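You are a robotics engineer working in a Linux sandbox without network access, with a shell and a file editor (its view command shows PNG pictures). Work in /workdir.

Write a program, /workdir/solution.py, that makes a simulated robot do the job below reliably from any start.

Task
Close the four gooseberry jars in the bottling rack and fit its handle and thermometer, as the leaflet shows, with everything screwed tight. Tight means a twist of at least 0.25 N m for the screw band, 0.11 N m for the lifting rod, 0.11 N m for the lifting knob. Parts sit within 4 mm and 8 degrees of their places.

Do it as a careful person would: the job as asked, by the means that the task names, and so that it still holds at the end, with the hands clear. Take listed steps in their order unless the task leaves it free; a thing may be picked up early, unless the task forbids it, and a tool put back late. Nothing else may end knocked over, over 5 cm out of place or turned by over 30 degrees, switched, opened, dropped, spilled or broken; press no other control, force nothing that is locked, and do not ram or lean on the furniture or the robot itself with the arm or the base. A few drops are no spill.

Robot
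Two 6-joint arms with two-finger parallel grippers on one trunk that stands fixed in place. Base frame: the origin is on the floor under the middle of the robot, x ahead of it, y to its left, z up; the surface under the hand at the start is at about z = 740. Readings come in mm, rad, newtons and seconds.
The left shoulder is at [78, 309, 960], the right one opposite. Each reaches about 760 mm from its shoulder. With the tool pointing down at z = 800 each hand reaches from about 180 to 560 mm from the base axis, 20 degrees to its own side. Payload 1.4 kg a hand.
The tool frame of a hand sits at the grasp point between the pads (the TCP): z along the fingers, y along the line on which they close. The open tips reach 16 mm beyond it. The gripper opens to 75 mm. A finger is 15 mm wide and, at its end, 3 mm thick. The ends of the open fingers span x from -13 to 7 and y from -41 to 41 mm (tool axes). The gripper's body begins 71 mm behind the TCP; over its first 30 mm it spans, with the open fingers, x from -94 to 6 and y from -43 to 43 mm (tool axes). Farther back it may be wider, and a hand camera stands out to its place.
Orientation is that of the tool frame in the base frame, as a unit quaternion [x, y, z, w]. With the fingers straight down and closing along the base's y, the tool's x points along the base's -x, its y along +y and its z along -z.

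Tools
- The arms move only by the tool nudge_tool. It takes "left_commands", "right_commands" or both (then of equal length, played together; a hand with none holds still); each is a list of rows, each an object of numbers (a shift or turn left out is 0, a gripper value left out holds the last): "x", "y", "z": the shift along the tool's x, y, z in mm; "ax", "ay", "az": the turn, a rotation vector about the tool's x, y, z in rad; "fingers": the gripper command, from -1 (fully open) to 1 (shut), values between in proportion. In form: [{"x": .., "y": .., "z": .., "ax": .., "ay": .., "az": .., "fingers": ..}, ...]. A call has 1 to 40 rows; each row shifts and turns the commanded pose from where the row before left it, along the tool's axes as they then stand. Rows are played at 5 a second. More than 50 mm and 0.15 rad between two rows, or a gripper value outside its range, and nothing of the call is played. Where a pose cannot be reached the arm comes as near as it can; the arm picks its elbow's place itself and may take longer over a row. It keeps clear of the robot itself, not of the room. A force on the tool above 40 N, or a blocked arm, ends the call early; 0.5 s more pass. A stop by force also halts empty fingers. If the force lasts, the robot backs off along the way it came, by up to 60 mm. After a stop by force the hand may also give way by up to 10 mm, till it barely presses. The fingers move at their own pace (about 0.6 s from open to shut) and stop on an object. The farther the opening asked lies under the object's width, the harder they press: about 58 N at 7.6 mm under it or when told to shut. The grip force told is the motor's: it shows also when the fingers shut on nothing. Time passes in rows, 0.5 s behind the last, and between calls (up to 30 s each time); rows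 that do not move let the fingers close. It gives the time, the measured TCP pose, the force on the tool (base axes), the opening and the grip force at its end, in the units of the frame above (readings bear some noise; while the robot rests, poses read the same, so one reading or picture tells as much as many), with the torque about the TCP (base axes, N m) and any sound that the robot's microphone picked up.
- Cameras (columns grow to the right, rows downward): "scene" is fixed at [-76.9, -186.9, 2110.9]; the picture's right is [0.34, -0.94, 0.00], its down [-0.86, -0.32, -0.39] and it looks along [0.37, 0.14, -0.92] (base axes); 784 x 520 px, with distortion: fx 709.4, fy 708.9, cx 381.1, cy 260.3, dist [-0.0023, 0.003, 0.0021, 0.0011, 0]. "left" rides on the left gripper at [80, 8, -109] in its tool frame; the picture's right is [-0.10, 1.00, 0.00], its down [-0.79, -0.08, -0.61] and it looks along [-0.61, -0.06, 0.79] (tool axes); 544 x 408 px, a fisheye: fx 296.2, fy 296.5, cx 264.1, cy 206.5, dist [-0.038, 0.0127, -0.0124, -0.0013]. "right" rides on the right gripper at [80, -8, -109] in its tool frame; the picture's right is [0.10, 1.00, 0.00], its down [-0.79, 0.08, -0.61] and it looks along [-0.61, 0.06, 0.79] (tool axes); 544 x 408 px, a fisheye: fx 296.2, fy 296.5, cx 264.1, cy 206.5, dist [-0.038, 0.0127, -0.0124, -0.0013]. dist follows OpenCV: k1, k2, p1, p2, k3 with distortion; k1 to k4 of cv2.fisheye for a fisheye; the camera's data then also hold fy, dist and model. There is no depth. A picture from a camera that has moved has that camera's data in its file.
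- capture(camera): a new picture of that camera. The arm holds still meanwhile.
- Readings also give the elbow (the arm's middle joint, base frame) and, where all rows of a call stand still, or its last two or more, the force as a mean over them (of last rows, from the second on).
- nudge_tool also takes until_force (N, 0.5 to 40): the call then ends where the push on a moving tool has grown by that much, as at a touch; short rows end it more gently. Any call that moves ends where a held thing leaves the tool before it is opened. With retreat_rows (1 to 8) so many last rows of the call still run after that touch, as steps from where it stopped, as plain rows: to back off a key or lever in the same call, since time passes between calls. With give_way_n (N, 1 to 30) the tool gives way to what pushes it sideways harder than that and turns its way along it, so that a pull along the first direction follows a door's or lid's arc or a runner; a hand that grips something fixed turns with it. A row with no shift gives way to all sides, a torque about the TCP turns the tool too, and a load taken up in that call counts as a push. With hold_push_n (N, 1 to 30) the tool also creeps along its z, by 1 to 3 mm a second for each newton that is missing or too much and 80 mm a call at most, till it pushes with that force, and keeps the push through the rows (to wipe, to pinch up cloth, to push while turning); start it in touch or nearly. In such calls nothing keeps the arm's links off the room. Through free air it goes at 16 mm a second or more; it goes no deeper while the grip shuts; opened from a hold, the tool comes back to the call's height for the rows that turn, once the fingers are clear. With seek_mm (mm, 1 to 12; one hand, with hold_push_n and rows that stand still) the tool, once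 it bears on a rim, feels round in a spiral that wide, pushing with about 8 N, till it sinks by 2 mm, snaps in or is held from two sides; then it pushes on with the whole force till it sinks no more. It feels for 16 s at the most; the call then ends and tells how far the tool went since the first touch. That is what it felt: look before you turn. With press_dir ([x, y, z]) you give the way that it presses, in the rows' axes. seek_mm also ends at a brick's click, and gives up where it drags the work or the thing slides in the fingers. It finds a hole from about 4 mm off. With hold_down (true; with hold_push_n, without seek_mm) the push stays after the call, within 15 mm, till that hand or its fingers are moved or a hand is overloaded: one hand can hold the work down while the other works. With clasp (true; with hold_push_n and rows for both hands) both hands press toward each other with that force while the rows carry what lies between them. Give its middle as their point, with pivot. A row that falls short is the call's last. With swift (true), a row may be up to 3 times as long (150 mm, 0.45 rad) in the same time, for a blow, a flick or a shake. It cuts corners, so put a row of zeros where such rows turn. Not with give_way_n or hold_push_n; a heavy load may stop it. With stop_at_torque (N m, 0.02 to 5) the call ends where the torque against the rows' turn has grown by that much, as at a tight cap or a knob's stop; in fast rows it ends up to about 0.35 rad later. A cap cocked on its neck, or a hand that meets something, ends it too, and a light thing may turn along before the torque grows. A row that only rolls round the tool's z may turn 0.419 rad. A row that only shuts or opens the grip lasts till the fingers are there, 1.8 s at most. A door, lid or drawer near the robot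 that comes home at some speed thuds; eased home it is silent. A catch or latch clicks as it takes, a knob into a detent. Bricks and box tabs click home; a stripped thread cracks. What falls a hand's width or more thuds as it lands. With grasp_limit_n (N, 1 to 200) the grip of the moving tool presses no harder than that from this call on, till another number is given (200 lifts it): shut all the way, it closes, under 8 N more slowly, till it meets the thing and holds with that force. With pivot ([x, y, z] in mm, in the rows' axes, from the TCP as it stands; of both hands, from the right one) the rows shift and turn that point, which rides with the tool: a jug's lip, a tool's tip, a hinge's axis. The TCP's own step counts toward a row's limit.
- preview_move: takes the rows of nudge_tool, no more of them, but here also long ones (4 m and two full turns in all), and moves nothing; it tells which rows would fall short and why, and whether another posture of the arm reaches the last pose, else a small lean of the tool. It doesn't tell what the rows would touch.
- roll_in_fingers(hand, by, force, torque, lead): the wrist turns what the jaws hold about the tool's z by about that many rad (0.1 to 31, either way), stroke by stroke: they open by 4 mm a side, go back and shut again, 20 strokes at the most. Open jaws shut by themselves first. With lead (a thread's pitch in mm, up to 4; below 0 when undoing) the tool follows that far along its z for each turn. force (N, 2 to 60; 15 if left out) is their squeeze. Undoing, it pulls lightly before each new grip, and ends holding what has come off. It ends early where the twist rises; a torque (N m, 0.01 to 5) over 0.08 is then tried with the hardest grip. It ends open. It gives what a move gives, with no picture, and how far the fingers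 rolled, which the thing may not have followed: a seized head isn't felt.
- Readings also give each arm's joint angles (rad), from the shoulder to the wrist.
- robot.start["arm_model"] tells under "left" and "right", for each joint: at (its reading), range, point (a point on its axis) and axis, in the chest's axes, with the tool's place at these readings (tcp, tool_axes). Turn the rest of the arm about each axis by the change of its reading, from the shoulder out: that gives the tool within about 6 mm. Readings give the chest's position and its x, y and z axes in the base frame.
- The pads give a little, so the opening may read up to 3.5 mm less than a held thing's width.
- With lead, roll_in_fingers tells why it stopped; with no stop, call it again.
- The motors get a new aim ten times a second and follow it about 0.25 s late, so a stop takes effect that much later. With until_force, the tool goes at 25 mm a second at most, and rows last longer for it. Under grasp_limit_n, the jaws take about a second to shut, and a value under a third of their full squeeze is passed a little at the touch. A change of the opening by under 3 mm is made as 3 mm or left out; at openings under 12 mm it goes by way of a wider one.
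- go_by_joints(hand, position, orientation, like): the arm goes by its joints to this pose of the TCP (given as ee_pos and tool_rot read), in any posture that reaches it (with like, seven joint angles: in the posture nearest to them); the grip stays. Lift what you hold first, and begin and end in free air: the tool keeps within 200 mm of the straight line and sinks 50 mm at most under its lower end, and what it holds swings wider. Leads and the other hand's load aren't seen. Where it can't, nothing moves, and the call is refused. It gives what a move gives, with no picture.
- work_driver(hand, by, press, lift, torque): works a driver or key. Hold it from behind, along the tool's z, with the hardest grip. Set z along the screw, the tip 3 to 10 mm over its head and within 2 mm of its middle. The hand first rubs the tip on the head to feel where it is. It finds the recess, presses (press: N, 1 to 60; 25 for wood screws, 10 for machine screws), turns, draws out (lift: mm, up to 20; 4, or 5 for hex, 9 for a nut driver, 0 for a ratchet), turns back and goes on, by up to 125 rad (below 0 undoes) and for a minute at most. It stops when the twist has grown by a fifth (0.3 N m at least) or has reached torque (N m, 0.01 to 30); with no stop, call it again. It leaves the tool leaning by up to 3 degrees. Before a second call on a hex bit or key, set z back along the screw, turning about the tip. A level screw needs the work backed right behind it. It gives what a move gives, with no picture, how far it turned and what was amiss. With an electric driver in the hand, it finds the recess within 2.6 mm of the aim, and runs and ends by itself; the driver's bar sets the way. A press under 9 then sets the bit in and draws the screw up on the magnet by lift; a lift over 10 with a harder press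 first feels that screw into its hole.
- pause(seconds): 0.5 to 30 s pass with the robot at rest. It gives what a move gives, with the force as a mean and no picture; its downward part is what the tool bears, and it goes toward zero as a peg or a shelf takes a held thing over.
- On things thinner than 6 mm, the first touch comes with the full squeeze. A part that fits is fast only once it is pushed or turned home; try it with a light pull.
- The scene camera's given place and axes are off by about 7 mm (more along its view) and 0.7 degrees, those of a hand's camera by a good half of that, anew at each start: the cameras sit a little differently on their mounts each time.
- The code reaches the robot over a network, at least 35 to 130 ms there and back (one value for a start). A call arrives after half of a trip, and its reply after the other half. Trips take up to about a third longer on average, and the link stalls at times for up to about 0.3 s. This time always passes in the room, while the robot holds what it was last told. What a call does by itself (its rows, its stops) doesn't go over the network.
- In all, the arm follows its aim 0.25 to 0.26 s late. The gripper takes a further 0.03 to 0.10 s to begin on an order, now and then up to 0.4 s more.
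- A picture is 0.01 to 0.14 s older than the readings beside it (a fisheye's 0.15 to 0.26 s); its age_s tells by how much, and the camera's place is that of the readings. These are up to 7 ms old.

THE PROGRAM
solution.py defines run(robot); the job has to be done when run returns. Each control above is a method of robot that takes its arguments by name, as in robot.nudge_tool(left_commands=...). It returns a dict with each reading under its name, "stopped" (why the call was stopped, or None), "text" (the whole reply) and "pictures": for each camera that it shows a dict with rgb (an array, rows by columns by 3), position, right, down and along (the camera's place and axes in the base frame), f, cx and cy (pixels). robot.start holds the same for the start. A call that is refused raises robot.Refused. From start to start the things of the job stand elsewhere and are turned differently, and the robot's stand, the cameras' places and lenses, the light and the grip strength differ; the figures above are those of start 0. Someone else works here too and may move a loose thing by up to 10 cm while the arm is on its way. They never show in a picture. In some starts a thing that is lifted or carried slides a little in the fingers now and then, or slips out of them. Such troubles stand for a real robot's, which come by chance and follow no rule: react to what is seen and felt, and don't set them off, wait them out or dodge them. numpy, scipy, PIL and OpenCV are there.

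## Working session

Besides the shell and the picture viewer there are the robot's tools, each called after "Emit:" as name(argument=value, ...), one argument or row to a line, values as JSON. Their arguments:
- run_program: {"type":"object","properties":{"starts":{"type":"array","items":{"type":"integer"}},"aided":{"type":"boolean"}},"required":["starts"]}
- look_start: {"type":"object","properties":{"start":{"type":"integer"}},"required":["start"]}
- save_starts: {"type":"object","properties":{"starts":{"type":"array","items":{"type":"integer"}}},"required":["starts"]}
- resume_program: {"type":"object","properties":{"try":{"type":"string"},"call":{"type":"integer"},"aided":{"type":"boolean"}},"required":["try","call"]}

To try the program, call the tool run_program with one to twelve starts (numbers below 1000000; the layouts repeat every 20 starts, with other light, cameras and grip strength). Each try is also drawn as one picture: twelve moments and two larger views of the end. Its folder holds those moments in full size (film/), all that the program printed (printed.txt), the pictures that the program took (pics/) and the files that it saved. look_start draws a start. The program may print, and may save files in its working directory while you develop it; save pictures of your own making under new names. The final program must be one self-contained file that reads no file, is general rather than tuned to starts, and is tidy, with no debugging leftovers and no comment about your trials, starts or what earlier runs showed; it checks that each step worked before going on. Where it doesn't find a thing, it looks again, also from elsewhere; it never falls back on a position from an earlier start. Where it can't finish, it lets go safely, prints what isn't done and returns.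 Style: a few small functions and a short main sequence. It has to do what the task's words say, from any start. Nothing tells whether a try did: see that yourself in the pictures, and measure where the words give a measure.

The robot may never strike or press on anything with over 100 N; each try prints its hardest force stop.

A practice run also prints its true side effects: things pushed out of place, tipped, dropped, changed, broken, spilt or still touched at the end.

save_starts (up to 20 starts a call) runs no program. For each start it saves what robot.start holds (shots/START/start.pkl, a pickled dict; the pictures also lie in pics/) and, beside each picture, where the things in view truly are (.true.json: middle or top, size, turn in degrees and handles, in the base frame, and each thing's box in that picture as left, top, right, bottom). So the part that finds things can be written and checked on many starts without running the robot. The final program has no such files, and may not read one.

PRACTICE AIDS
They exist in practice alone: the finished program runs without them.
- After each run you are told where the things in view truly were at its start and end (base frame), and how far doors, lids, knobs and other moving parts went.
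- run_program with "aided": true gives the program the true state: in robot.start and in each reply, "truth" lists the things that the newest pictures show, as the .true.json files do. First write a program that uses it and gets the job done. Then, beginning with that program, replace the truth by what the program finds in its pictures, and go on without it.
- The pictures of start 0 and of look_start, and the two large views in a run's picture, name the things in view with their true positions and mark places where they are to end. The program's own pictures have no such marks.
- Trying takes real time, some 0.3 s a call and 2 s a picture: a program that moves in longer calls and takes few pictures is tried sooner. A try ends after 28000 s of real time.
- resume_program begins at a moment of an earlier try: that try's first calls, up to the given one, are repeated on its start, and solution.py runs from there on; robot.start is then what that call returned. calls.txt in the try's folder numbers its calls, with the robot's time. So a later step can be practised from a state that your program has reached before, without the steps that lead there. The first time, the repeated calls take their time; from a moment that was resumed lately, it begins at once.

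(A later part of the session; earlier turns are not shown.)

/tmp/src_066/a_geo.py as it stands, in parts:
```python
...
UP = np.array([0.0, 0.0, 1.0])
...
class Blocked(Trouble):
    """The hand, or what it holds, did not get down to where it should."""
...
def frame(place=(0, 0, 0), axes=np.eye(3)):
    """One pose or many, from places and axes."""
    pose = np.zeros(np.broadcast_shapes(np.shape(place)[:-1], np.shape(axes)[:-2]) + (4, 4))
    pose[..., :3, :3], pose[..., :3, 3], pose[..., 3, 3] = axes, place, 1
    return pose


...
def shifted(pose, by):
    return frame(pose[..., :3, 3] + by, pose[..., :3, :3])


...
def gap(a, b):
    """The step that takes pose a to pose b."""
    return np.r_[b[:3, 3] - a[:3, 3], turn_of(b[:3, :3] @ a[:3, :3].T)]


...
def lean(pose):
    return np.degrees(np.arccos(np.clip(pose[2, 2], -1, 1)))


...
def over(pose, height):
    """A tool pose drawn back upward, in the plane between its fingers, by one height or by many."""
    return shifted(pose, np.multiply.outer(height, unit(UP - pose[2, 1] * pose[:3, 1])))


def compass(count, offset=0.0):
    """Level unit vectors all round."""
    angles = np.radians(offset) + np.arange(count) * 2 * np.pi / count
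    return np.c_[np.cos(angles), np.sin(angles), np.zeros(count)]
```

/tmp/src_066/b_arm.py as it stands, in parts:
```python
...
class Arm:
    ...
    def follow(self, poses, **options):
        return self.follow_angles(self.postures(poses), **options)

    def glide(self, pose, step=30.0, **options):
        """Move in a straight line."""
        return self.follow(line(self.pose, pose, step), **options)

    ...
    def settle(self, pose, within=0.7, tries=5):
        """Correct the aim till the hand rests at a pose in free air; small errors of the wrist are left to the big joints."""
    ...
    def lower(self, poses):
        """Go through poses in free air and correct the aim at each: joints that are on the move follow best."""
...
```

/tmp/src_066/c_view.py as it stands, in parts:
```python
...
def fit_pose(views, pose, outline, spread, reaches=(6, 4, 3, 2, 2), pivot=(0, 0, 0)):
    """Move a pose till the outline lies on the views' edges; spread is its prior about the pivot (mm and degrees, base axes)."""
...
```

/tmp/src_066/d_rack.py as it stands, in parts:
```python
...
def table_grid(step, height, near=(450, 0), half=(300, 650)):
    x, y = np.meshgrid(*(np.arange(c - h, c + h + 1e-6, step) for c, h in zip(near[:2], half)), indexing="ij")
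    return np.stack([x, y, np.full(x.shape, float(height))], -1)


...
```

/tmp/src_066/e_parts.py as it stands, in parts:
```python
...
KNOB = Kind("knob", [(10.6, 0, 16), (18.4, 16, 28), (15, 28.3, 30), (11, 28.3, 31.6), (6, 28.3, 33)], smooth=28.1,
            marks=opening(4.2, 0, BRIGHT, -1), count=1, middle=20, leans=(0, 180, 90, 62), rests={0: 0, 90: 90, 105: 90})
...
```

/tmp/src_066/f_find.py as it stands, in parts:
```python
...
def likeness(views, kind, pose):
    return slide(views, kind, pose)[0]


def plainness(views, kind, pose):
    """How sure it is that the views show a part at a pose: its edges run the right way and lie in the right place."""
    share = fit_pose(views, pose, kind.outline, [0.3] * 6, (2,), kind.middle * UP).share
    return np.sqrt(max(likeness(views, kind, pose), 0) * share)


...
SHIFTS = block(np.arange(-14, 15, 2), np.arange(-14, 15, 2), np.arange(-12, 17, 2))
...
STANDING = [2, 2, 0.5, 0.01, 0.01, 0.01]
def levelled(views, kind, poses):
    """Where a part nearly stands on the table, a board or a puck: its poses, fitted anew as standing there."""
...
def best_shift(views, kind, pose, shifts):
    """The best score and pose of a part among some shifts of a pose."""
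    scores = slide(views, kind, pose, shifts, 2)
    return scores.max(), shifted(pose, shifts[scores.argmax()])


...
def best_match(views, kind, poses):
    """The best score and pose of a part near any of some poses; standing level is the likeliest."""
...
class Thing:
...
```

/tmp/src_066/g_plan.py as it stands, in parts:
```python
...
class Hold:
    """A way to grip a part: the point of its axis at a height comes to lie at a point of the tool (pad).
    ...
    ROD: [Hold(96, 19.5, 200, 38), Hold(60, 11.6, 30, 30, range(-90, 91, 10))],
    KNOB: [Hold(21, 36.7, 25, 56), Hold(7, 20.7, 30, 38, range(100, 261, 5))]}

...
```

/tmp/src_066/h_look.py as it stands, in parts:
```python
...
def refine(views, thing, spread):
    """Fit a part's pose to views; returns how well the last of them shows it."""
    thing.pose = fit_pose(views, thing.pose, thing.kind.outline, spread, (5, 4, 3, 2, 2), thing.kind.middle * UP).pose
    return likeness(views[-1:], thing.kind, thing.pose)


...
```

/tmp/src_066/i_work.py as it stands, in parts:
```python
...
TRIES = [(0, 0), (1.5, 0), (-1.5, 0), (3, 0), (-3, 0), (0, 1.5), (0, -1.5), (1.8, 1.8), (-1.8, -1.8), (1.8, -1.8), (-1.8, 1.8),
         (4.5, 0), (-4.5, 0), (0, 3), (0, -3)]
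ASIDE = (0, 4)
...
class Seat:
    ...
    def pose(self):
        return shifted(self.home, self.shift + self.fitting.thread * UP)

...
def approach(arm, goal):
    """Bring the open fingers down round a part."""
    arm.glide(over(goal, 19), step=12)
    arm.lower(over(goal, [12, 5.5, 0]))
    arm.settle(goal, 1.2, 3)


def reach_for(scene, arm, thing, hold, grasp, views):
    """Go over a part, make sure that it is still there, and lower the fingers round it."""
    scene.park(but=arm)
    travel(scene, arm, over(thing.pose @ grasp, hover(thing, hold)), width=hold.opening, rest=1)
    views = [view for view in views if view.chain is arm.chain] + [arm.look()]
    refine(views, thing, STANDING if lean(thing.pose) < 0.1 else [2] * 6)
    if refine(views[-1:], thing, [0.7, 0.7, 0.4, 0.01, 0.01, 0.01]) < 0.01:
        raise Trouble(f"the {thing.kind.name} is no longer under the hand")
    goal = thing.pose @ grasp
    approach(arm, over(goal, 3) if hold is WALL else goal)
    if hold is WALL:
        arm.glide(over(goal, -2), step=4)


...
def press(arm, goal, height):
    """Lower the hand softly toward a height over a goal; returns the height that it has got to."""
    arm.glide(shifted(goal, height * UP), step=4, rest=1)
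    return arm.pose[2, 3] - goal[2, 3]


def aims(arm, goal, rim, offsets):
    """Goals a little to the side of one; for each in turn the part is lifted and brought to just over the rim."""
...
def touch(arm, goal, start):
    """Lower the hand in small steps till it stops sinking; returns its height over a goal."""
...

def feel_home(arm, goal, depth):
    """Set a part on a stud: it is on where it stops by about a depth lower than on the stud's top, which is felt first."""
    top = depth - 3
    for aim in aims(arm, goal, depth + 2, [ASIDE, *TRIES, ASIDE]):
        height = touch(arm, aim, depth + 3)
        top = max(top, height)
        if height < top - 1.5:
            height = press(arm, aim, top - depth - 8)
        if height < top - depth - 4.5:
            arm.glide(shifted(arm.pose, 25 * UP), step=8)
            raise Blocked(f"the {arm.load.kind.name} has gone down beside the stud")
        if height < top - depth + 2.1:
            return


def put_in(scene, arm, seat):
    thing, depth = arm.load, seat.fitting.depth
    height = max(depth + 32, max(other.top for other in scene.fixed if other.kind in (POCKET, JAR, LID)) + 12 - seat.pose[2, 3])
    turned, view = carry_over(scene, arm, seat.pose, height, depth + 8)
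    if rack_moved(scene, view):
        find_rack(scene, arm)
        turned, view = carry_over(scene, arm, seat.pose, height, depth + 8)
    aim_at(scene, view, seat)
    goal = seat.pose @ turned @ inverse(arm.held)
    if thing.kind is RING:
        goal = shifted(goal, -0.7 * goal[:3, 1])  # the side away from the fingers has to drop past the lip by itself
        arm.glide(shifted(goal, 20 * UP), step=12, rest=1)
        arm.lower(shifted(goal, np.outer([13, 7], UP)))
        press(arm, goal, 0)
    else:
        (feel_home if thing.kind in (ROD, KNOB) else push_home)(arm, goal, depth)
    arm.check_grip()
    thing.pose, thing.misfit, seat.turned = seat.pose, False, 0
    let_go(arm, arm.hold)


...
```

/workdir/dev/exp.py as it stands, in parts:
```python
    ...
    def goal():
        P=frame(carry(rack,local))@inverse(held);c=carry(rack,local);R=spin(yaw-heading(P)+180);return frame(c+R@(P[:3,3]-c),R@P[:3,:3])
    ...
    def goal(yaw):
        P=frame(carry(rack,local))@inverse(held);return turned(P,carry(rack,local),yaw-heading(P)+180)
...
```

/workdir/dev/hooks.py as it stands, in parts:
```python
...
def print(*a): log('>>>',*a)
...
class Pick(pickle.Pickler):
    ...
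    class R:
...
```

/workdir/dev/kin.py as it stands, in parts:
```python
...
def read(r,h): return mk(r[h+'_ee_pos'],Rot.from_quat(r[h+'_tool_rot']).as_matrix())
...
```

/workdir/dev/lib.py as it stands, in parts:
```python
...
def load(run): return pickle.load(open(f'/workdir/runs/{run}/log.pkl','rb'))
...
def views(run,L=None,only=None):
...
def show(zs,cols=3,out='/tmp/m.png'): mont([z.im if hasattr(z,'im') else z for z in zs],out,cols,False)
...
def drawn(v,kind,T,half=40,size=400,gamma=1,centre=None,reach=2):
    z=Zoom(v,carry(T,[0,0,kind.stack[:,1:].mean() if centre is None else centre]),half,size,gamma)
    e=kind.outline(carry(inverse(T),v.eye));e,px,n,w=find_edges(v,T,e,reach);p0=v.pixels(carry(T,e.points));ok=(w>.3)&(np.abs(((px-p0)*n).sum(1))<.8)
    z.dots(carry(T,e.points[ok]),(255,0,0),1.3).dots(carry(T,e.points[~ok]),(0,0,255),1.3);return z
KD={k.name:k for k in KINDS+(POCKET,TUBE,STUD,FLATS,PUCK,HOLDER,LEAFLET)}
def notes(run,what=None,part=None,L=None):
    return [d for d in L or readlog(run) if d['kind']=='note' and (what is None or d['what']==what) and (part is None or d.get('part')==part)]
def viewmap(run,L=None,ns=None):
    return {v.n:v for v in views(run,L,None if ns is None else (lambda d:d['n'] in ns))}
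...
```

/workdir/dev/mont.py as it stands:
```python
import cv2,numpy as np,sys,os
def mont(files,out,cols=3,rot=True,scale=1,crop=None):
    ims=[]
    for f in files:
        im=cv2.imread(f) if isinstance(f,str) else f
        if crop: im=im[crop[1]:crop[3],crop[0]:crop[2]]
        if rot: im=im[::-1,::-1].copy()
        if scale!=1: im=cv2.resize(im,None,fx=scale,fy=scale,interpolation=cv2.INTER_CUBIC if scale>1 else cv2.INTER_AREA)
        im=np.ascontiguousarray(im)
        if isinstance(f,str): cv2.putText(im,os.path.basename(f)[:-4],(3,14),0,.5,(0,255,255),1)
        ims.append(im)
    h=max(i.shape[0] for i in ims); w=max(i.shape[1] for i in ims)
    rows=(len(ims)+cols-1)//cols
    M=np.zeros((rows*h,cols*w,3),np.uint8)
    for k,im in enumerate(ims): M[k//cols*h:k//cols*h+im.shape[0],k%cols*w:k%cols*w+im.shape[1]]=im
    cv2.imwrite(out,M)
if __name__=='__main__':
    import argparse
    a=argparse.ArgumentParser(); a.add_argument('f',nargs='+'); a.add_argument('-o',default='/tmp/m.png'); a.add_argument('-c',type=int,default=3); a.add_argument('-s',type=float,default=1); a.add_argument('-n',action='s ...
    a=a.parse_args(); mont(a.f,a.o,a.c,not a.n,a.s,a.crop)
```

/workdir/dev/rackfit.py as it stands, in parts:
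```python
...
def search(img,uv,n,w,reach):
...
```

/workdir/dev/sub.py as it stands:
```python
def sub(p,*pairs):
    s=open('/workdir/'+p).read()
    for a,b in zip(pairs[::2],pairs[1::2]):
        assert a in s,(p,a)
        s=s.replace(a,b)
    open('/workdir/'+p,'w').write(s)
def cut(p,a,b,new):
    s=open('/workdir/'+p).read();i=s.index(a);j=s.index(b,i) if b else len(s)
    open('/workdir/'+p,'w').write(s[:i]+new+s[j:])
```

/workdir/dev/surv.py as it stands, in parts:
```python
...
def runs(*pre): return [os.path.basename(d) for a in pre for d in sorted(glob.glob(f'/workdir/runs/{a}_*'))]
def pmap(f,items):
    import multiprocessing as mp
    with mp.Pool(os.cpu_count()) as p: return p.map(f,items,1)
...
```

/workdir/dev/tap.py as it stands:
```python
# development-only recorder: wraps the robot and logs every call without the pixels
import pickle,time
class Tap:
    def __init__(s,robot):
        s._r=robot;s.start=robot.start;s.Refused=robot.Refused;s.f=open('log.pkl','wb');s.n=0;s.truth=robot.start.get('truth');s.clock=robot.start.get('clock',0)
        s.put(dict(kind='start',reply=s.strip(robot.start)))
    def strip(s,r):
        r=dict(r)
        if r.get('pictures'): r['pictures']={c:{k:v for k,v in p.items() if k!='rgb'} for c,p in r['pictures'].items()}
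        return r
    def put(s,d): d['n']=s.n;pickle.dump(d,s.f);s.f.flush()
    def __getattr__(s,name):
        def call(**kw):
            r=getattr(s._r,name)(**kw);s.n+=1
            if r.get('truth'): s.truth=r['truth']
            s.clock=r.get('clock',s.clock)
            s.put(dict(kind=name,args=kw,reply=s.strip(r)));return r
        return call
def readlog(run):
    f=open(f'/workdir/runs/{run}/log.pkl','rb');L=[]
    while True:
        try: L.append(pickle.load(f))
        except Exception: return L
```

```bash
cd /workdir && f(){ awk -v a=$2 -v b=$3 '$1>=a&&$1<=b' runs/066_start$1/trace.txt | sed 's/ elbow [0-9. ]*//; s/(the readings.*measured one//; s/np.float64//g' | cut -c1-150; echo; }; f 104 345 377; f 106 297 312; f 109 203 217; f 102 850 880;  f 102 935 975
```

```text
 345   612   seated 0.61 [ 1.1 -1.3  0.5] 
 345   612 == ring cpu 145
 349   629 inspect ring l [349.3 233.9 757.2] lean 4.8 yaw 0 moved [-11.5   7.5  -3.9] score 0.32
 349   629   leg l hold 2 cost 44.4 to [340. 460. 750.]
 351   636   refine [-0.  -0.1 -0.3][ 0.3 -0.7 -0. ] score 0.09 share 0.37 
 351   636   refine [ 0.1 -0.1  0. ][ 0.  0. -0.] score 0.08 share 0.08 
 358   643   at l pitch 36 [-2.1 -1.1 -0.1][-0.5  0.4 -0.1] F [-5.3  2.3  8.1]
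 359   645    ! left stopped in row 1 (left hand): the force on the tool passed its limit at 40 N  [] [] [335.9 242.9 775.8]
 361   647   load w 4.0 pad [ -1.4 -11.3  24.8] [-0.  0. -0.][ 0.  0. -0.] share 0.02 
 365   654   load w 4.0 pad [ -1.3 -11.3  24.8] [0. 0. 0.][ 0. -0.  0.] share 0.03 
 368   658    press -5 from [0.9 1.  6.6] to [-0.9 -0.4 -5.6] F [ 0.4 -0.4  0.5] w 4.0
 369   659    press -10 from [-0.9 -0.4 -5.6] to [-1.2 -1.3 -8.6] F [-2.6 -1.3  5.4] w 4.0
 370   660    press -15 from [-1.2 -1.3 -8.6] to [-0.8 -1.8 -9. ] F [-5.7 -0.8  9.5] w 3.8
 373   663    ! left None [] ["left hand out of reach, approached as far as the arm can: row 1 (row 1: the arm would meet the robot's body; short by 5
 373   663   PUT DOWN ring [339.4 458.2 743.3] lean 1
 377   668 inspect FAIL ring [339.4 458.2 743.3] [0.02, array([321. , 442.9, 739.5]), 11] 
 377   668 >>> Trying again: the ring is not where it was.

 300   561 inspect ring l [342.6 182.9 740.8] lean 0.0 yaw -0 moved [ 2.8  1.  -6.8] score 0.52
 300   561   leg l hold 0 cost 1.1 to [527.  184.6 818. ]
 302   564   refine [-0.5  0.2  1. ][-0. -0. -0.] score 0.37 share 0.81 
 302   564   refine [-0.1  0.3  0.3][-0. -0. -0.] score 0.37 share 0.72 
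 307   569   at l pitch 15 [ 0.4 -0.7  2.6][-0.1  0.1 -0.1] F [-0.7  0.7  6.5]
 308   570    ! left stopped in row 1 (left hand): the force on the tool passed its limit at 40 N  [] [] [349.5 199.1 762.1]
 309   570   load w 4.2 pad [  6.4 -19.2  18.4] [ 0.1  0.1 -0.3][ 0.6 -0.4 -0. ] share 0.08 

 203   391 inspect ring l [330.2 228.4 762.5] lean 32.0 yaw 1 moved [-5.  -5.4 -0.9] score 0.62
 203   391   leg l hold 0 cost 1.4 to [300. 160. 750.]
 205   400   refine [-0.  0. -0.][0.1 0.1 0.1] score 0.28 share 0.73 
 205   400   refine [0.2 1.5 0. ][-0. -0. -0.] score 0.37 share 0.95 
 213   407   at l pitch 10 [-2.7 -0.4  3. ][ 0.4  0.3 -0.3] F [-13.8  -4.5  21.2]
 214   409    ! left stopped in row 1 (left hand): the force on the tool passed its limit at 50 N  [] [] [337.3 232.4 787.5]
 214   409   let go w 10.3
 217   412 >>> Trying again: the fingers did not get the ring.

 852  1514    press 4 from [-1.2 -0.  16.9] to [-0.5  0.3  4.3] F [ 0.  -0.3  1.5] w 49.7
 853  1515    press -3 from [-0.5  0.3  4.3] to [-0.5  0.2  3.6] F [-2.3 -1.2  7.4] w 49.7
 854  1517    press -7 from [-0.5  0.2  3.6] to [-0.2  0.3  3.3] F [-2.5 -1.1  8.3] w 49.7
 858  1522    press 4 from [ 2.4  1.7 18.8] to [3.1 2.1 6. ] F [ 2.1  1.7 -0.3] w 49.7
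 859  1523    press -3 from [3.1 2.1 6. ] to [3.1 1.7 3.6] F [-0.3  0.4  4.1] w 49.7
 860  1524    press -7 from [3.1 1.7 3.6] to [3.2 1.8 3. ] F [-2.5 -0.8  8.6] w 49.7
 863  1528   stroke r pitch 0 n 25
 868  1537   seated 0.18 [0.2 0.7 0.1] 
 868  1537   strokes 
 868  1537 >>> Trying again: the band does not seem to sit right.
 872  1544   RACK found [0. 0. 0.][0. 0. 0.] [(0.95), (0.95), (0.97), (0.38)]
 876  1550 inspect band r [ 450.4 -126.3  815.6] lean 15.4 yaw -1 moved [3.5 1.7 2.9] score 0.59
 876  1550   leg r hold 0 cost 0.3 to [ 450.6 -126.5  812.1]
 878  1552   refine [-0.2 -0.1  0.2][ 0.   0.3 -0.1] score 0.41 share 0.75 
 878  1552   refine [-0.1 -0.1  0.1][-0.  0. -0.] score 0.42 share 0.73 

 936  1656 inspect thermometer l [608.1 139.8 747.8] lean 0.0 yaw 0 moved [ 1.4  1.8 -0.4] score 0.39
 936  1656   leg l hold 0 cost 4.9 to [ 565.7 -188.7  748. ]
 938  1659   refine [ 0.1 -0.3 -0.1][-0.  0.  0.] score 0.14 share 0.53 
 938  1659   refine [-0.  -0.1  0.1][-0.  0. -0.] score 0.14 share 0.44 
 942  1663   at l pitch 60 [-0.9 -0.4  0.5][0.  0.1 0. ] F [-0.1  1.3  0.3]
 944  1665   load w 15.8 pad [ 1.1  0.2 11.4] [-0.3  0.2 -0.1][-0.1 -0.1  0.2] share 0.55 
 948  1674   load w 15.8 pad [ 1.2  0.1 11.2] [ 0.1 -0.1 -0.2][ 0.1  0.4 -0.1] share 0.55 
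 948  1674   rack [0. 0. 0.][0. 0. 0.] share 0.00 count 0
 948  1674   aim [ 565.7 -188.7  748. ] [-0.  0.  0.] share 0.00
 952  1680    press 34 from [ 0.4  1.6 42.8] to [ 2.  -1.1 42.3] F [ 1.8 -1.4  0.8] w 15.8
 956  1685    press 34 from [-0.8  1.3 43.2] to [-0.5  0.9 37.6] F [ 0.5  0.1 -0.2] w 15.8
 957  1688    press -3 from [-0.5  0.9 37.6] to [-0.5 -0.2  2. ] F [ 0.3 -1.7  0.4] w 15.8
 964  1697   seated 0.05 [-0.9 -0.  -0.8] 
 964  1697 >>> Trying again: the thermometer does not seem to sit right.
 969  1710   RACK found [0. 0. 0.][0. 0. 0.] [(0.35), (0.94), (0.31), (0.23)]
 973  1716 inspect thermometer r [ 565.2 -189.7  749.1] lean 0.0 yaw 0 moved [-0.5 -1.   1.1] score 0.43
 973  1716 == rod cpu 250
```

```bash
cd /workdir && cat > /tmp/a.py <<'E'
from lib import *
zs=[]
for run in ('066_start107','066_start105'):
    L=readlog(run);I=notes(run,'inspect','knob',L)[0];R=notes(run,'refine','knob',L)[1];N=notes(run,'load','knob',L)[:2]
    V=viewmap(run,L,I['views']+R['views']+[n['views'][0] for n in N])
    zs+=[drawn(V[n],KNOB,I['pose'],36,300) for n in I['views']]+[drawn(V[R['views'][0]],KNOB,R['pose'],36,300)]+[drawn(V[n['views'][0]],KNOB,n['pose'],36,300) for n in N]
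show(zs,5)
E
dev/py /tmp/a.py
```

```text
(no output)
```

View /tmp/m.png

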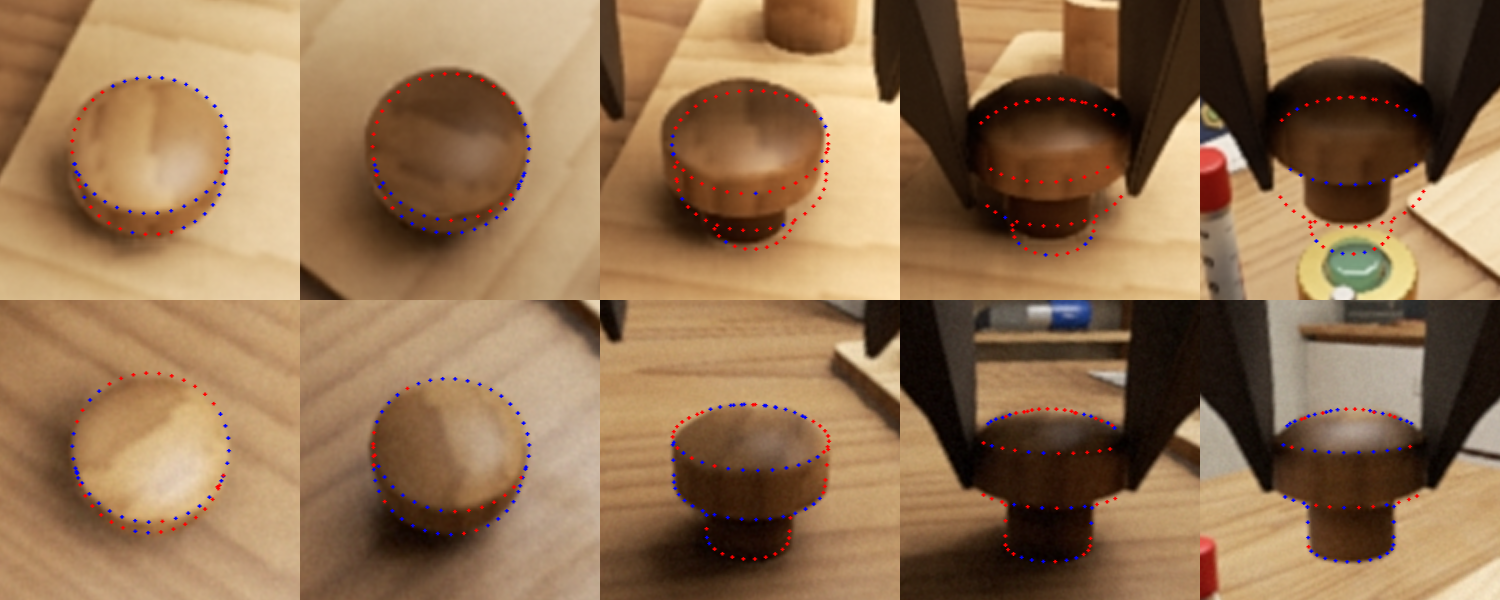

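```bash
cd /workdir && cat > /tmp/a.py <<'E'
import glob,re,collections
import numpy as np
rows=[]
for r in sorted(glob.glob('/workdir/runs/06[456]_*')):
    L=open(r+'/trace.txt').read().split('\n');k=None
    for i,l in enumerate(L):
        m=re.search(r' == (\w+)',l)
        if m: k=m.group(1)
        m=re.search(r'leg \w hold (\d)',l)
        if m: hold=int(m.group(1))
        m=re.search(r'refine .* score (\S+)',l)
        if m: sc=float(m.group(1))
        m=re.search(r'  at \w pitch (\S+) \[(.*?)\]\[.*F \[(.*?)\]',l)
        if m:
            miss=np.array(m.group(2).split(),float);F=np.array(m.group(3).split(),float);nx=' '.join(L[i+1:i+4])
            rows.append((k,hold,sc,miss[2],np.linalg.norm(F),'did not get' in nx,'slipped' in nx or 'load lost' in nx,'passed its' in nx,r[-3:],l.split()[0]))
for key in sorted({r[:2] for r in rows}):
    R=[r for r in rows if r[:2]==key];s=np.array([r[2] for r in R])
    print(key,len(R),'score pct',np.percentile(s,[2,10,50]).round(2),'low:',sum(s<.12),'bad among low',sum(r[5] for r in R if r[2]<.12),'bad',sum(r[5] for r in R),'| high',[(round(r[3],1),round(r[4]),'X'*r[5]+'S'*r[6]+'F'*r[7]) for r in R if r[3]>2][:16])
E
python /tmp/a.py | sed 's/np.float64//g; s/[(]\([0-9.]*\)[)]/\1/g' | cut -c1-420
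```

```text
('band', 0) 122 score pct [0.33 0.36 0.43] low: 0 bad among low 0 bad 0 | high []
('jar', 0) 122 score pct [0.16 0.19 0.27] low: 1 bad among low 0 bad 0 | high [(5.1, 1, ''), (2.1, 8, ''), (2.7, 1, '')]
('jar', 1) 7 score pct [0.12 0.14 0.27] low: 1 bad among low 0 bad 0 | high []
('jar', 2) 3 score pct [0.21 0.21 0.22] low: 0 bad among low 0 bad 0 | high []
('jar', 3) 1 score pct [0.25 0.25 0.25] low: 0 bad among low 0 bad 0 | high []
('knob', 0) 33 score pct [0.06 0.18 0.33] low: 2 bad among low 0 bad 1 | high [(3.4, 12, 'X')]
('knob', 1) 8 score pct [0.05 0.15 0.32] low: 1 bad among low 1 bad 1 | high [(4.3, 3, 'X')]
('lid', 0) 127 score pct [0.09 0.16 0.23] low: 6 bad among low 1 bad 3 | high [(4.0, 6, ''), (2.3, 2, '')]
('ring', 0) 136 score pct [0.2  0.32 0.38] low: 3 bad among low 0 bad 7 | high [(3.1, 5, ''), (2.5, 7, ''), (2.7, 3, ''), (2.7, 7, ''), (2.1, 6, ''), (2.7, 3, ''), (5.8, 9, 'X'), (3.8, 4, ''), (2.3, 5, ''), (3.3, 8, ''), (3.3, 5, ''), (2.6, 8, ''), (3.0, 6, ''), (2.2, 7, ''), (2.2, 7, ''), (2.3, 5, '')]
('ring', 1) 37 score pct [0.29 0.3  0.32] low: 0 bad among low 0 bad 8 | high []
('ring', 2) 97 score pct [0.08 0.28 0.31] low: 3 bad among low 0 bad 10 | high []
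('rod', 0) 28 score pct [0.09 0.11 0.2 ] low: 4 bad among low 0 bad 0 | high []
('thermometer', 0) 31 score pct [0.1  0.14 0.22] low: 1 bad among low 0 bad 0 | high []
```

```bash
cd /workdir && cat > /tmp/a.py <<'E'
from surv import *
def one(run):
    L=readlog(run);R=[r for r in notes(run,'refine',None,L) if r['by']=='reach_for_' or 1];out=[]
    R=[r for r in R if len(r['views'])>1 and r['score']<.12]
    if not R: return out
    VM=viewmap(run,L,[n for r in R for n in r['views']])
    for r in R:
        V=[VM[n] for n in r['views']];K=KD[r['part']];t=Thing(K,r['pose']);p=t.place;sp=STANDING if lean(t.pose)<.1 else [2]*6
        t.pose=best_shift(V,K,t.pose,SHIFTS)[1];s=refine(V,t,sp)
        out.append(f"{run[:3]} {run[9:]} {r['n']} {K.name[:5]} l{lean(r['pose']):.0f} {r['score']:.2f}->{s:.2f} {np.round(t.place-p,1)}")
    return out
o=sum(pmap(one,runs('064','065','066')),[])
for i in range(0,len(o),2): print(*[f'{x:62s}' for x in o[i:i+2]])
E
time dev/py /tmp/a.py; cat /tmp/rodtest.py
```

```text
064 64 206 ring l10 -0.00->0.02 [-0.5  0.2  1.2]               064 64 285 ring l0 0.08->0.08 [-0.2  0.1  0.6]                
064 64 325 ring l1 0.05->0.25 [ 9.  -2.3 -1.3]                 064 64 353 ring l0 0.05->0.05 [ 0. -0. -0.]                   
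064 64 1270 therm l0 0.11->0.18 [ 0.   0.1 -0.1]               064 65 1018 knob l0 -0.07->-0.06 [ 0.5 -0.2 -1.2]             
064 65 1102 knob l63 0.10->0.12 [-0.  -0.1  0.1]               064 66 1093 knob l116 0.02->0.02 [-0.1 -0.3  0.1]             
064 66 1192 knob l14 0.07->0.10 [-2.4 -0.  -0.2]               064 67 182 jar l2 0.11->0.11 [ 0.  -0.1 -0. ]                 
064 70 143 jar l15 -0.08->-0.07 [ 1.9  0.4 -0.3]               064 70 176 jar l2 0.08->0.18 [ 2.2  1.8 -2. ]                 
064 76 830 rod l0 0.10->0.10 [-0. -0.  0.]                     064 78 278 ring l16 0.10->0.42 [ 1.  -0.4 -2.6]               
065 82 905 therm l0 0.08->0.24 [ 1.4 -2.3 -1.7]                065 82 931 rod l0 0.10->0.10 [ 0.  -0.  -0.2]                 
065 83 618 lid l0 0.05->0.17 [-1.8 -2.7  1.3]                  065 83 976 rod l0 0.11->0.11 [ 0.  0. -0.]                    
065 87 228 jar l1 0.09->0.09 [-0. -0. -0.]                     065 87 811 lid l0 0.02->0.04 [-0.3  0.2  0.1]                 
065 90 122 jar l1 0.11->0.11 [ 0.1  0.2 -0.1]                  065 90 513 lid l0 0.09->0.22 [ 0.   0.4 -2.5]                 
065 90 687 band l0 0.08->0.24 [ 1.3  1.3 -3.5]                 065 94 551 lid l33 0.11->0.11 [ 0.  0. -0.]                   
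065 94 568 lid l22 0.10->0.10 [ 0.1  0.  -0.1]                 065 94 1011 rod l0 0.11->0.11 [-0.  -0.   0.1]                
066 101 370 ring l0 -0.08->-0.05 [  8.9   2.6 -11.9]           066 102 979 rod l0 0.08->0.12 [ 1.6  1.6 -3.1]                
066 103 464 lid l0 0.09->0.19 [-0.9 -1.5  3.9]                 066 104 180 ring l1 0.03->0.02 [-0.7 -0.2  1.2]               
066 104 239 ring l0 0.06->0.06 [ 0.1  0.  -0.3]                066 104 351 ring l4 0.09->0.31 [ 9.7 -4.6  5.6]               
066 104 735 lid l5 0.05->0.08 [ 1.3  0.6 -0.1]                 066 106 466 lid l4 0.10->0.11 [ 0.1 -0.1  0. ]                
066 107 1091 knob l3 0.03->0.16 [-0.  -0.   1.3]              
# repeated rod insertion
_press=press
def press(arm,goal,h):
    r=_press(arm,goal,h);return r
_touch=touch
def touch(arm,goal,start):
    r=_touch(arm,goal,start);v=arm.look();note('touch',part=arm.load.kind.name,goal=goal,height=r,held=arm.held,views=[v.n]);log('  TOUCH',round(r,1));return r
def run(robot):
    global TAP
    TAP=Tap(robot);s=Scene(TAP);get_bearings(s)
    stud=[t for t in s.fixed if t.kind is STUD][0];rod=[t for t in s.loose if t.kind is ROD][0]
    lg=globals()['let_go']
    class In(Exception): pass
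    def keep(arm,hold):
        if arm.load and in_rack(s.rack,arm.load.place): raise In()
        lg(arm,hold)
    globals()['let_go']=keep
    for k in range(4):
        seat=Seat(ROD,stud);note('state',part='rod',**state(s));log('== rod',k)
        try:
            free_hands(s)
            bring(s,rod,seat)
        except In:
            arm=[a for a in s.arms if a.load][0];log('>>> IN');v=arm.look();note('in',part='rod',goal=seat.pose,held=arm.held,views=[v.n])
            arm.glide(shifted(arm.pose,25*UP),step=8,rest=1);rod.pose=arm.pose@arm.held
        except Trouble as e: log('>>>',e)
    free_hands(s)
real	0m4.872s
user	0m8.316s
sys	0m0.646s
```

```bash
cd /workdir && cat > /tmp/a.py <<'E'
from lib import *
run='066_start107';L=readlog(run);I=notes(run,'inspect','knob',L)[0];R=notes(run,'refine','knob',L)[0]
VM=viewmap(run,L,R['views']);V=[VM[n] for n in R['views']];p=I['pose'];zs=[]
for vs in (V[:2],V):
    s,q=best_match(vs,KNOB,[p]);print('match',round(s,2),q[:3,3],round(lean(q)),[round(likeness([v],KNOB,q),2) for v in V])
    s,q2=best_shift(vs,KNOB,p,SHIFTS);print('shift',round(s,2),q2[:3,3],[round(likeness([v],KNOB,q2),2) for v in V])
    for z in (740,744,747,750,753,756):
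        s,q3=best_shift(vs,KNOB,frame([*p[:2,3],z]),table_grid(1,0,(0,0),(10,10)).reshape(-1,3));q3=fit_pose(vs,q3,KNOB.outline,STANDING,(3,2,2)).pose
        print('  ',z,q3[:3,3],round(plainness(vs,KNOB,q3),2),[round(likeness([v],KNOB,q3),2) for v in V])
    print('   lev',[(l[:3,3],round(plainness(vs,KNOB,l),2)) for l in levelled(vs,KNOB,[p])])
E
dev/py /tmp/a.py | sed 's/np.float64//g'
```

```text
match 0.44 [512.47 391.42 742.46] 4 [(0.36), (0.28), (0.0)]
shift 0.32 [512.28 391.49 742.56] [(0.36), (0.28), (0.01)]
   740 [511.78 391.12 740.12] 0.32 [(0.27), (0.21), (0.02)]
   744 [510.43 391.8  743.71] 0.41 [(0.35), (0.33), (0.15)]
   747 [508.59 392.12 746.82] 0.31 [(0.35), (0.12), (0.52)]
   750 [510.47 393.91 749.78] 0.33 [(0.08), (0.4), (0.02)]
   753 [509.95 394.35 752.87] 0.24 [(0.03), (0.28), (0.03)]
   756 [504.05 389.88 755.94] 0.13 [(0.18), (-0.03), (-0.01)]
   lev [(array([511.87, 391.49, 740.26]), (0.31)), (array([510.48, 393.02, 749.79]), (0.26))]
match 0.31 [513.21 391.25 744.12] 6 [(0.32), (0.26), (0.15)]
shift 0.3 [512.28 391.49 744.56] [(0.37), (0.32), (0.28)]
   740 [511.66 390.69 740.14] 0.23 [(0.28), (0.21), (0.01)]
   744 [511.09 391.94 744.14] 0.33 [(0.36), (0.33), (0.33)]
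   747 [509.3  393.14 747.34] 0.4 [(0.27), (0.39), (0.52)]
   750 [506.47 391.44 750.03] 0.28 [(0.31), (0.04), (0.38)]
   753 [503.92 391.76 753.06] 0.2 [(0.21), (-0.01), (0.26)]
   756 [502.25 390.9  755.93] 0.14 [(0.19), (-0.05), (0.16)]
   lev [(array([511.85, 391.53, 740.25]), (0.24)), (array([510.55, 392.74, 749.77]), (0.2))]
```

```bash
cd /workdir && cat > /tmp/e.py <<'E'
from sub import *
cut('src/i_work.py','def feel_home(','def put_in(','''def wiggle(arm, goal, height):
    """Press toward a height while the hand circles a little; returns the height that it has got to."""
    arm.follow(shifted(goal, np.vstack([2.5 * compass(8), 3.5 * compass(8), 0 * UP]) + height * UP), rest=1)
    return arm.pose[2, 3] - goal[2, 3]


def feel_home(arm, goal, depth):
    """Set a part on a stud: it is on where it stops by about a depth lower than on the stud's top, which is felt first."""
    top = -np.inf
    for aim in aims(arm, goal, depth + 2, [ASIDE, *TRIES, ASIDE, (0, 0)]):
        height = touch(arm, aim, depth + 3)
        top = max(top, height)
        if height < top - 1.2:
            height = press(arm, aim, top - depth - 8)
        if top - depth + 0.5 < height < top - 1.2:
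            height = wiggle(arm, aim, top - depth - 4)
        if height < max(top - depth - 4.5, -9.5):
            arm.glide(shifted(arm.pose, 25 * UP), step=8)
            raise Blocked(f"the {arm.load.kind.name} has gone down beside the stud")
        if height < top - depth + 1:
            return


''')
sub('src/i_work.py','''    """Bring the open fingers down round a part."""
    arm.glide(over(goal, 19), step=12)
    arm.lower(over(goal, [12, 5.5, 0]))
    arm.settle(goal, 1.2, 3)
''','''    """Bring the open fingers down round a part; where they meet something just short of it, they do not lean on that."""
    sag = arm.sag
    arm.glide(over(goal, 19), step=12)
    arm.lower(over(goal, [12, 5.5, 0]))
    arm.settle(goal, 1.2, 3)
    if np.linalg.norm(gap(arm.pose, goal)[:3]) > 2.5 and np.linalg.norm(arm.force) > 10:
        arm.sag = sag
        arm.follow([arm.pose], rest=1)
''','''    refine(views, thing, STANDING if lean(thing.pose) < 0.1 else [2] * 6)
''','''    spread = STANDING if lean(thing.pose) < 0.1 else [2] * 6
    if refine(views, thing, spread) < 0.1:
        thing.pose = best_shift(views + views[-1:], thing.kind, thing.pose, SHIFTS)[1]
        refine(views + views[-1:], thing, spread)
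''')
sub('src/g_plan.py','KNOB: [Hold(21, 36.7, 25, 56)','KNOB: [Hold(21, 36.7, 200, 56)')
E
dev/py /tmp/e.py; grep -n "def shifted" -A8 src/a_geo.py; grep -n "def compass" -A5 src/a_geo.py; cat > /tmp/a.py <<'E'
from surv import *
def one(run):
    L=readlog(run);R=notes(run,'refine',None,L);out=[]
    R=[r for r in R if len(r['views'])>1 and r['score']<.1]
    if not R: return out
    VM=viewmap(run,L,[n for r in R for n in r['views']])
    for r in R:
        V=[VM[n] for n in r['views']];V=V+V[-1:];K=KD[r['part']];t=Thing(K,r['pose']);p=t.place;sp=STANDING if lean(t.pose)<.1 else [2]*6
        t.pose=best_shift(V,K,t.pose,SHIFTS)[1];s=refine(V,t,sp);T=[x['centre'] for x in V[-1].truth or [] if K.name in x['name'] and np.hypot(*(x['centre']-p)[:2])<40]
        out.append(f"{run[2]} {run[9:]} {r['n']} {K.name[:4]} l{lean(r['pose']):.0f} {r['score']:.2f}>{s:.2f} {np.round(t.place-p).astype(int)} {np.round(T[0]-p).astype(int) if T else ''}")
    return out
o=sum(pmap(one,runs('064','065','066')),[])
for i in range(0,len(o),2): print(*[f'{x:66s}' for x in o[i:i+2]])
E
dev/py /tmp/a.py
```

```text
60:def shifted(pose, by):
61-    return frame(pose[..., :3, 3] + by, pose[..., :3, :3])
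62-
63-
64-def nudged(pose, step):
65-    """The pose shifted by step[:3] and turned about itself by step[3:], in base axes."""
66-    return frame(pose[:3, 3] + step[:3], turn(step[3:]) @ pose[:3, :3])
67-
68-
101:def compass(count, offset=0.0):
102-    """Level unit vectors all round."""
103-    angles = np.radians(offset) + np.arange(count) * 2 * np.pi / count
104-    return np.c_[np.cos(angles), np.sin(angles), np.zeros(count)]
4 64 206 ring l10 -0.00>0.39 [-9  1  2] [-11  10   6]              4 64 285 ring l0 0.08>0.08 [0 0 0] [-1 11  1]                     
4 64 325 ring l1 0.05>0.25 [ 9 -2 -1] [7 5 3]                      4 64 353 ring l0 0.05>0.05 [0 0 0] [-1 11  1]                     
4 65 1018 knob l0 -0.07>-0.08 [ 0  0 -1]                           4 66 1093 knob l116 0.02>0.01 [0 0 0]                             
4 66 1192 knob l14 0.07>0.18 [-2  1  3]                            4 70 143 jar l15 -0.08>-0.07 [2 0 0]                              
4 70 176 jar l2 0.08>0.17 [ 2  1 -2] [  4 -14   9]                 5 82 905 ther l0 0.08>0.25 [ 1 -2 -2] [ -2  -4 -58]               
5 83 618 lid l0 0.05>0.17 [-2 -3  1] [-1 -4  2]                    5 87 228 jar l1 0.09>0.10 [1 1 0] [ 7  0 10]                      
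5 87 811 lid l0 0.02>0.18 [-2  3  0] [1 1 3]                       5 90 513 lid l0 0.09>0.22 [ 0  0 -3] [  4 -12   0]                
5 90 687 band l0 0.08>0.48 [ 0  3 -2]                              5 94 568 lid l22 0.10>0.09 [0 0 0] [ 1  1 -3]                     
6 101 370 ring l0 -0.08>-0.05 [  9   3 -12]                        6 102 979 rod l0 0.08>0.12 [ 2  2 -3]                             
6 103 464 lid l0 0.09>0.20 [-1 -1  4]                              6 104 180 ring l1 0.03>0.02 [-1  0  1]                            
6 104 239 ring l0 0.06>0.06 [0 0 0]                                6 104 351 ring l4 0.09>0.32 [10 -5  6]                            
6 104 735 lid l5 0.05>0.15 [2 2 4]                                 6 107 1091 knob l3 0.03>0.51 [-3  1  6]                           
```

```bash
cd /workdir && ls && wc -l src/*.py && cat build.py
```

```text
build.py
dev
pics
runs
shots
solution.py
src
start0
   104 src/a_geo.py
   265 src/b_arm.py
    70 src/c_hand.py
   171 src/c_view.py
   197 src/d_rack.py
    96 src/e_parts.py
   368 src/f_find.py
   173 src/g_plan.py
   236 src/h_look.py
   325 src/i_work.py
    93 src/j_job.py
  2098 total
"""build.py [dev]: concatenate src/*.py into solution.py (dev: with the tracing hooks)."""
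import glob,sys
text=''.join(open(f).read() for f in sorted(glob.glob('/workdir/src/[a-y]_*.py')))
if len(sys.argv)>1:
    text+='\n\n'+open('/workdir/dev/tap.py').read()+'\n'+open('/workdir/dev/hooks.py').read()
    for f in sys.argv[2:]: text+='\n'+open(f).read()
open('/workdir/solution.py','w').write(text);print(len(text.split('\n')),'lines')
```

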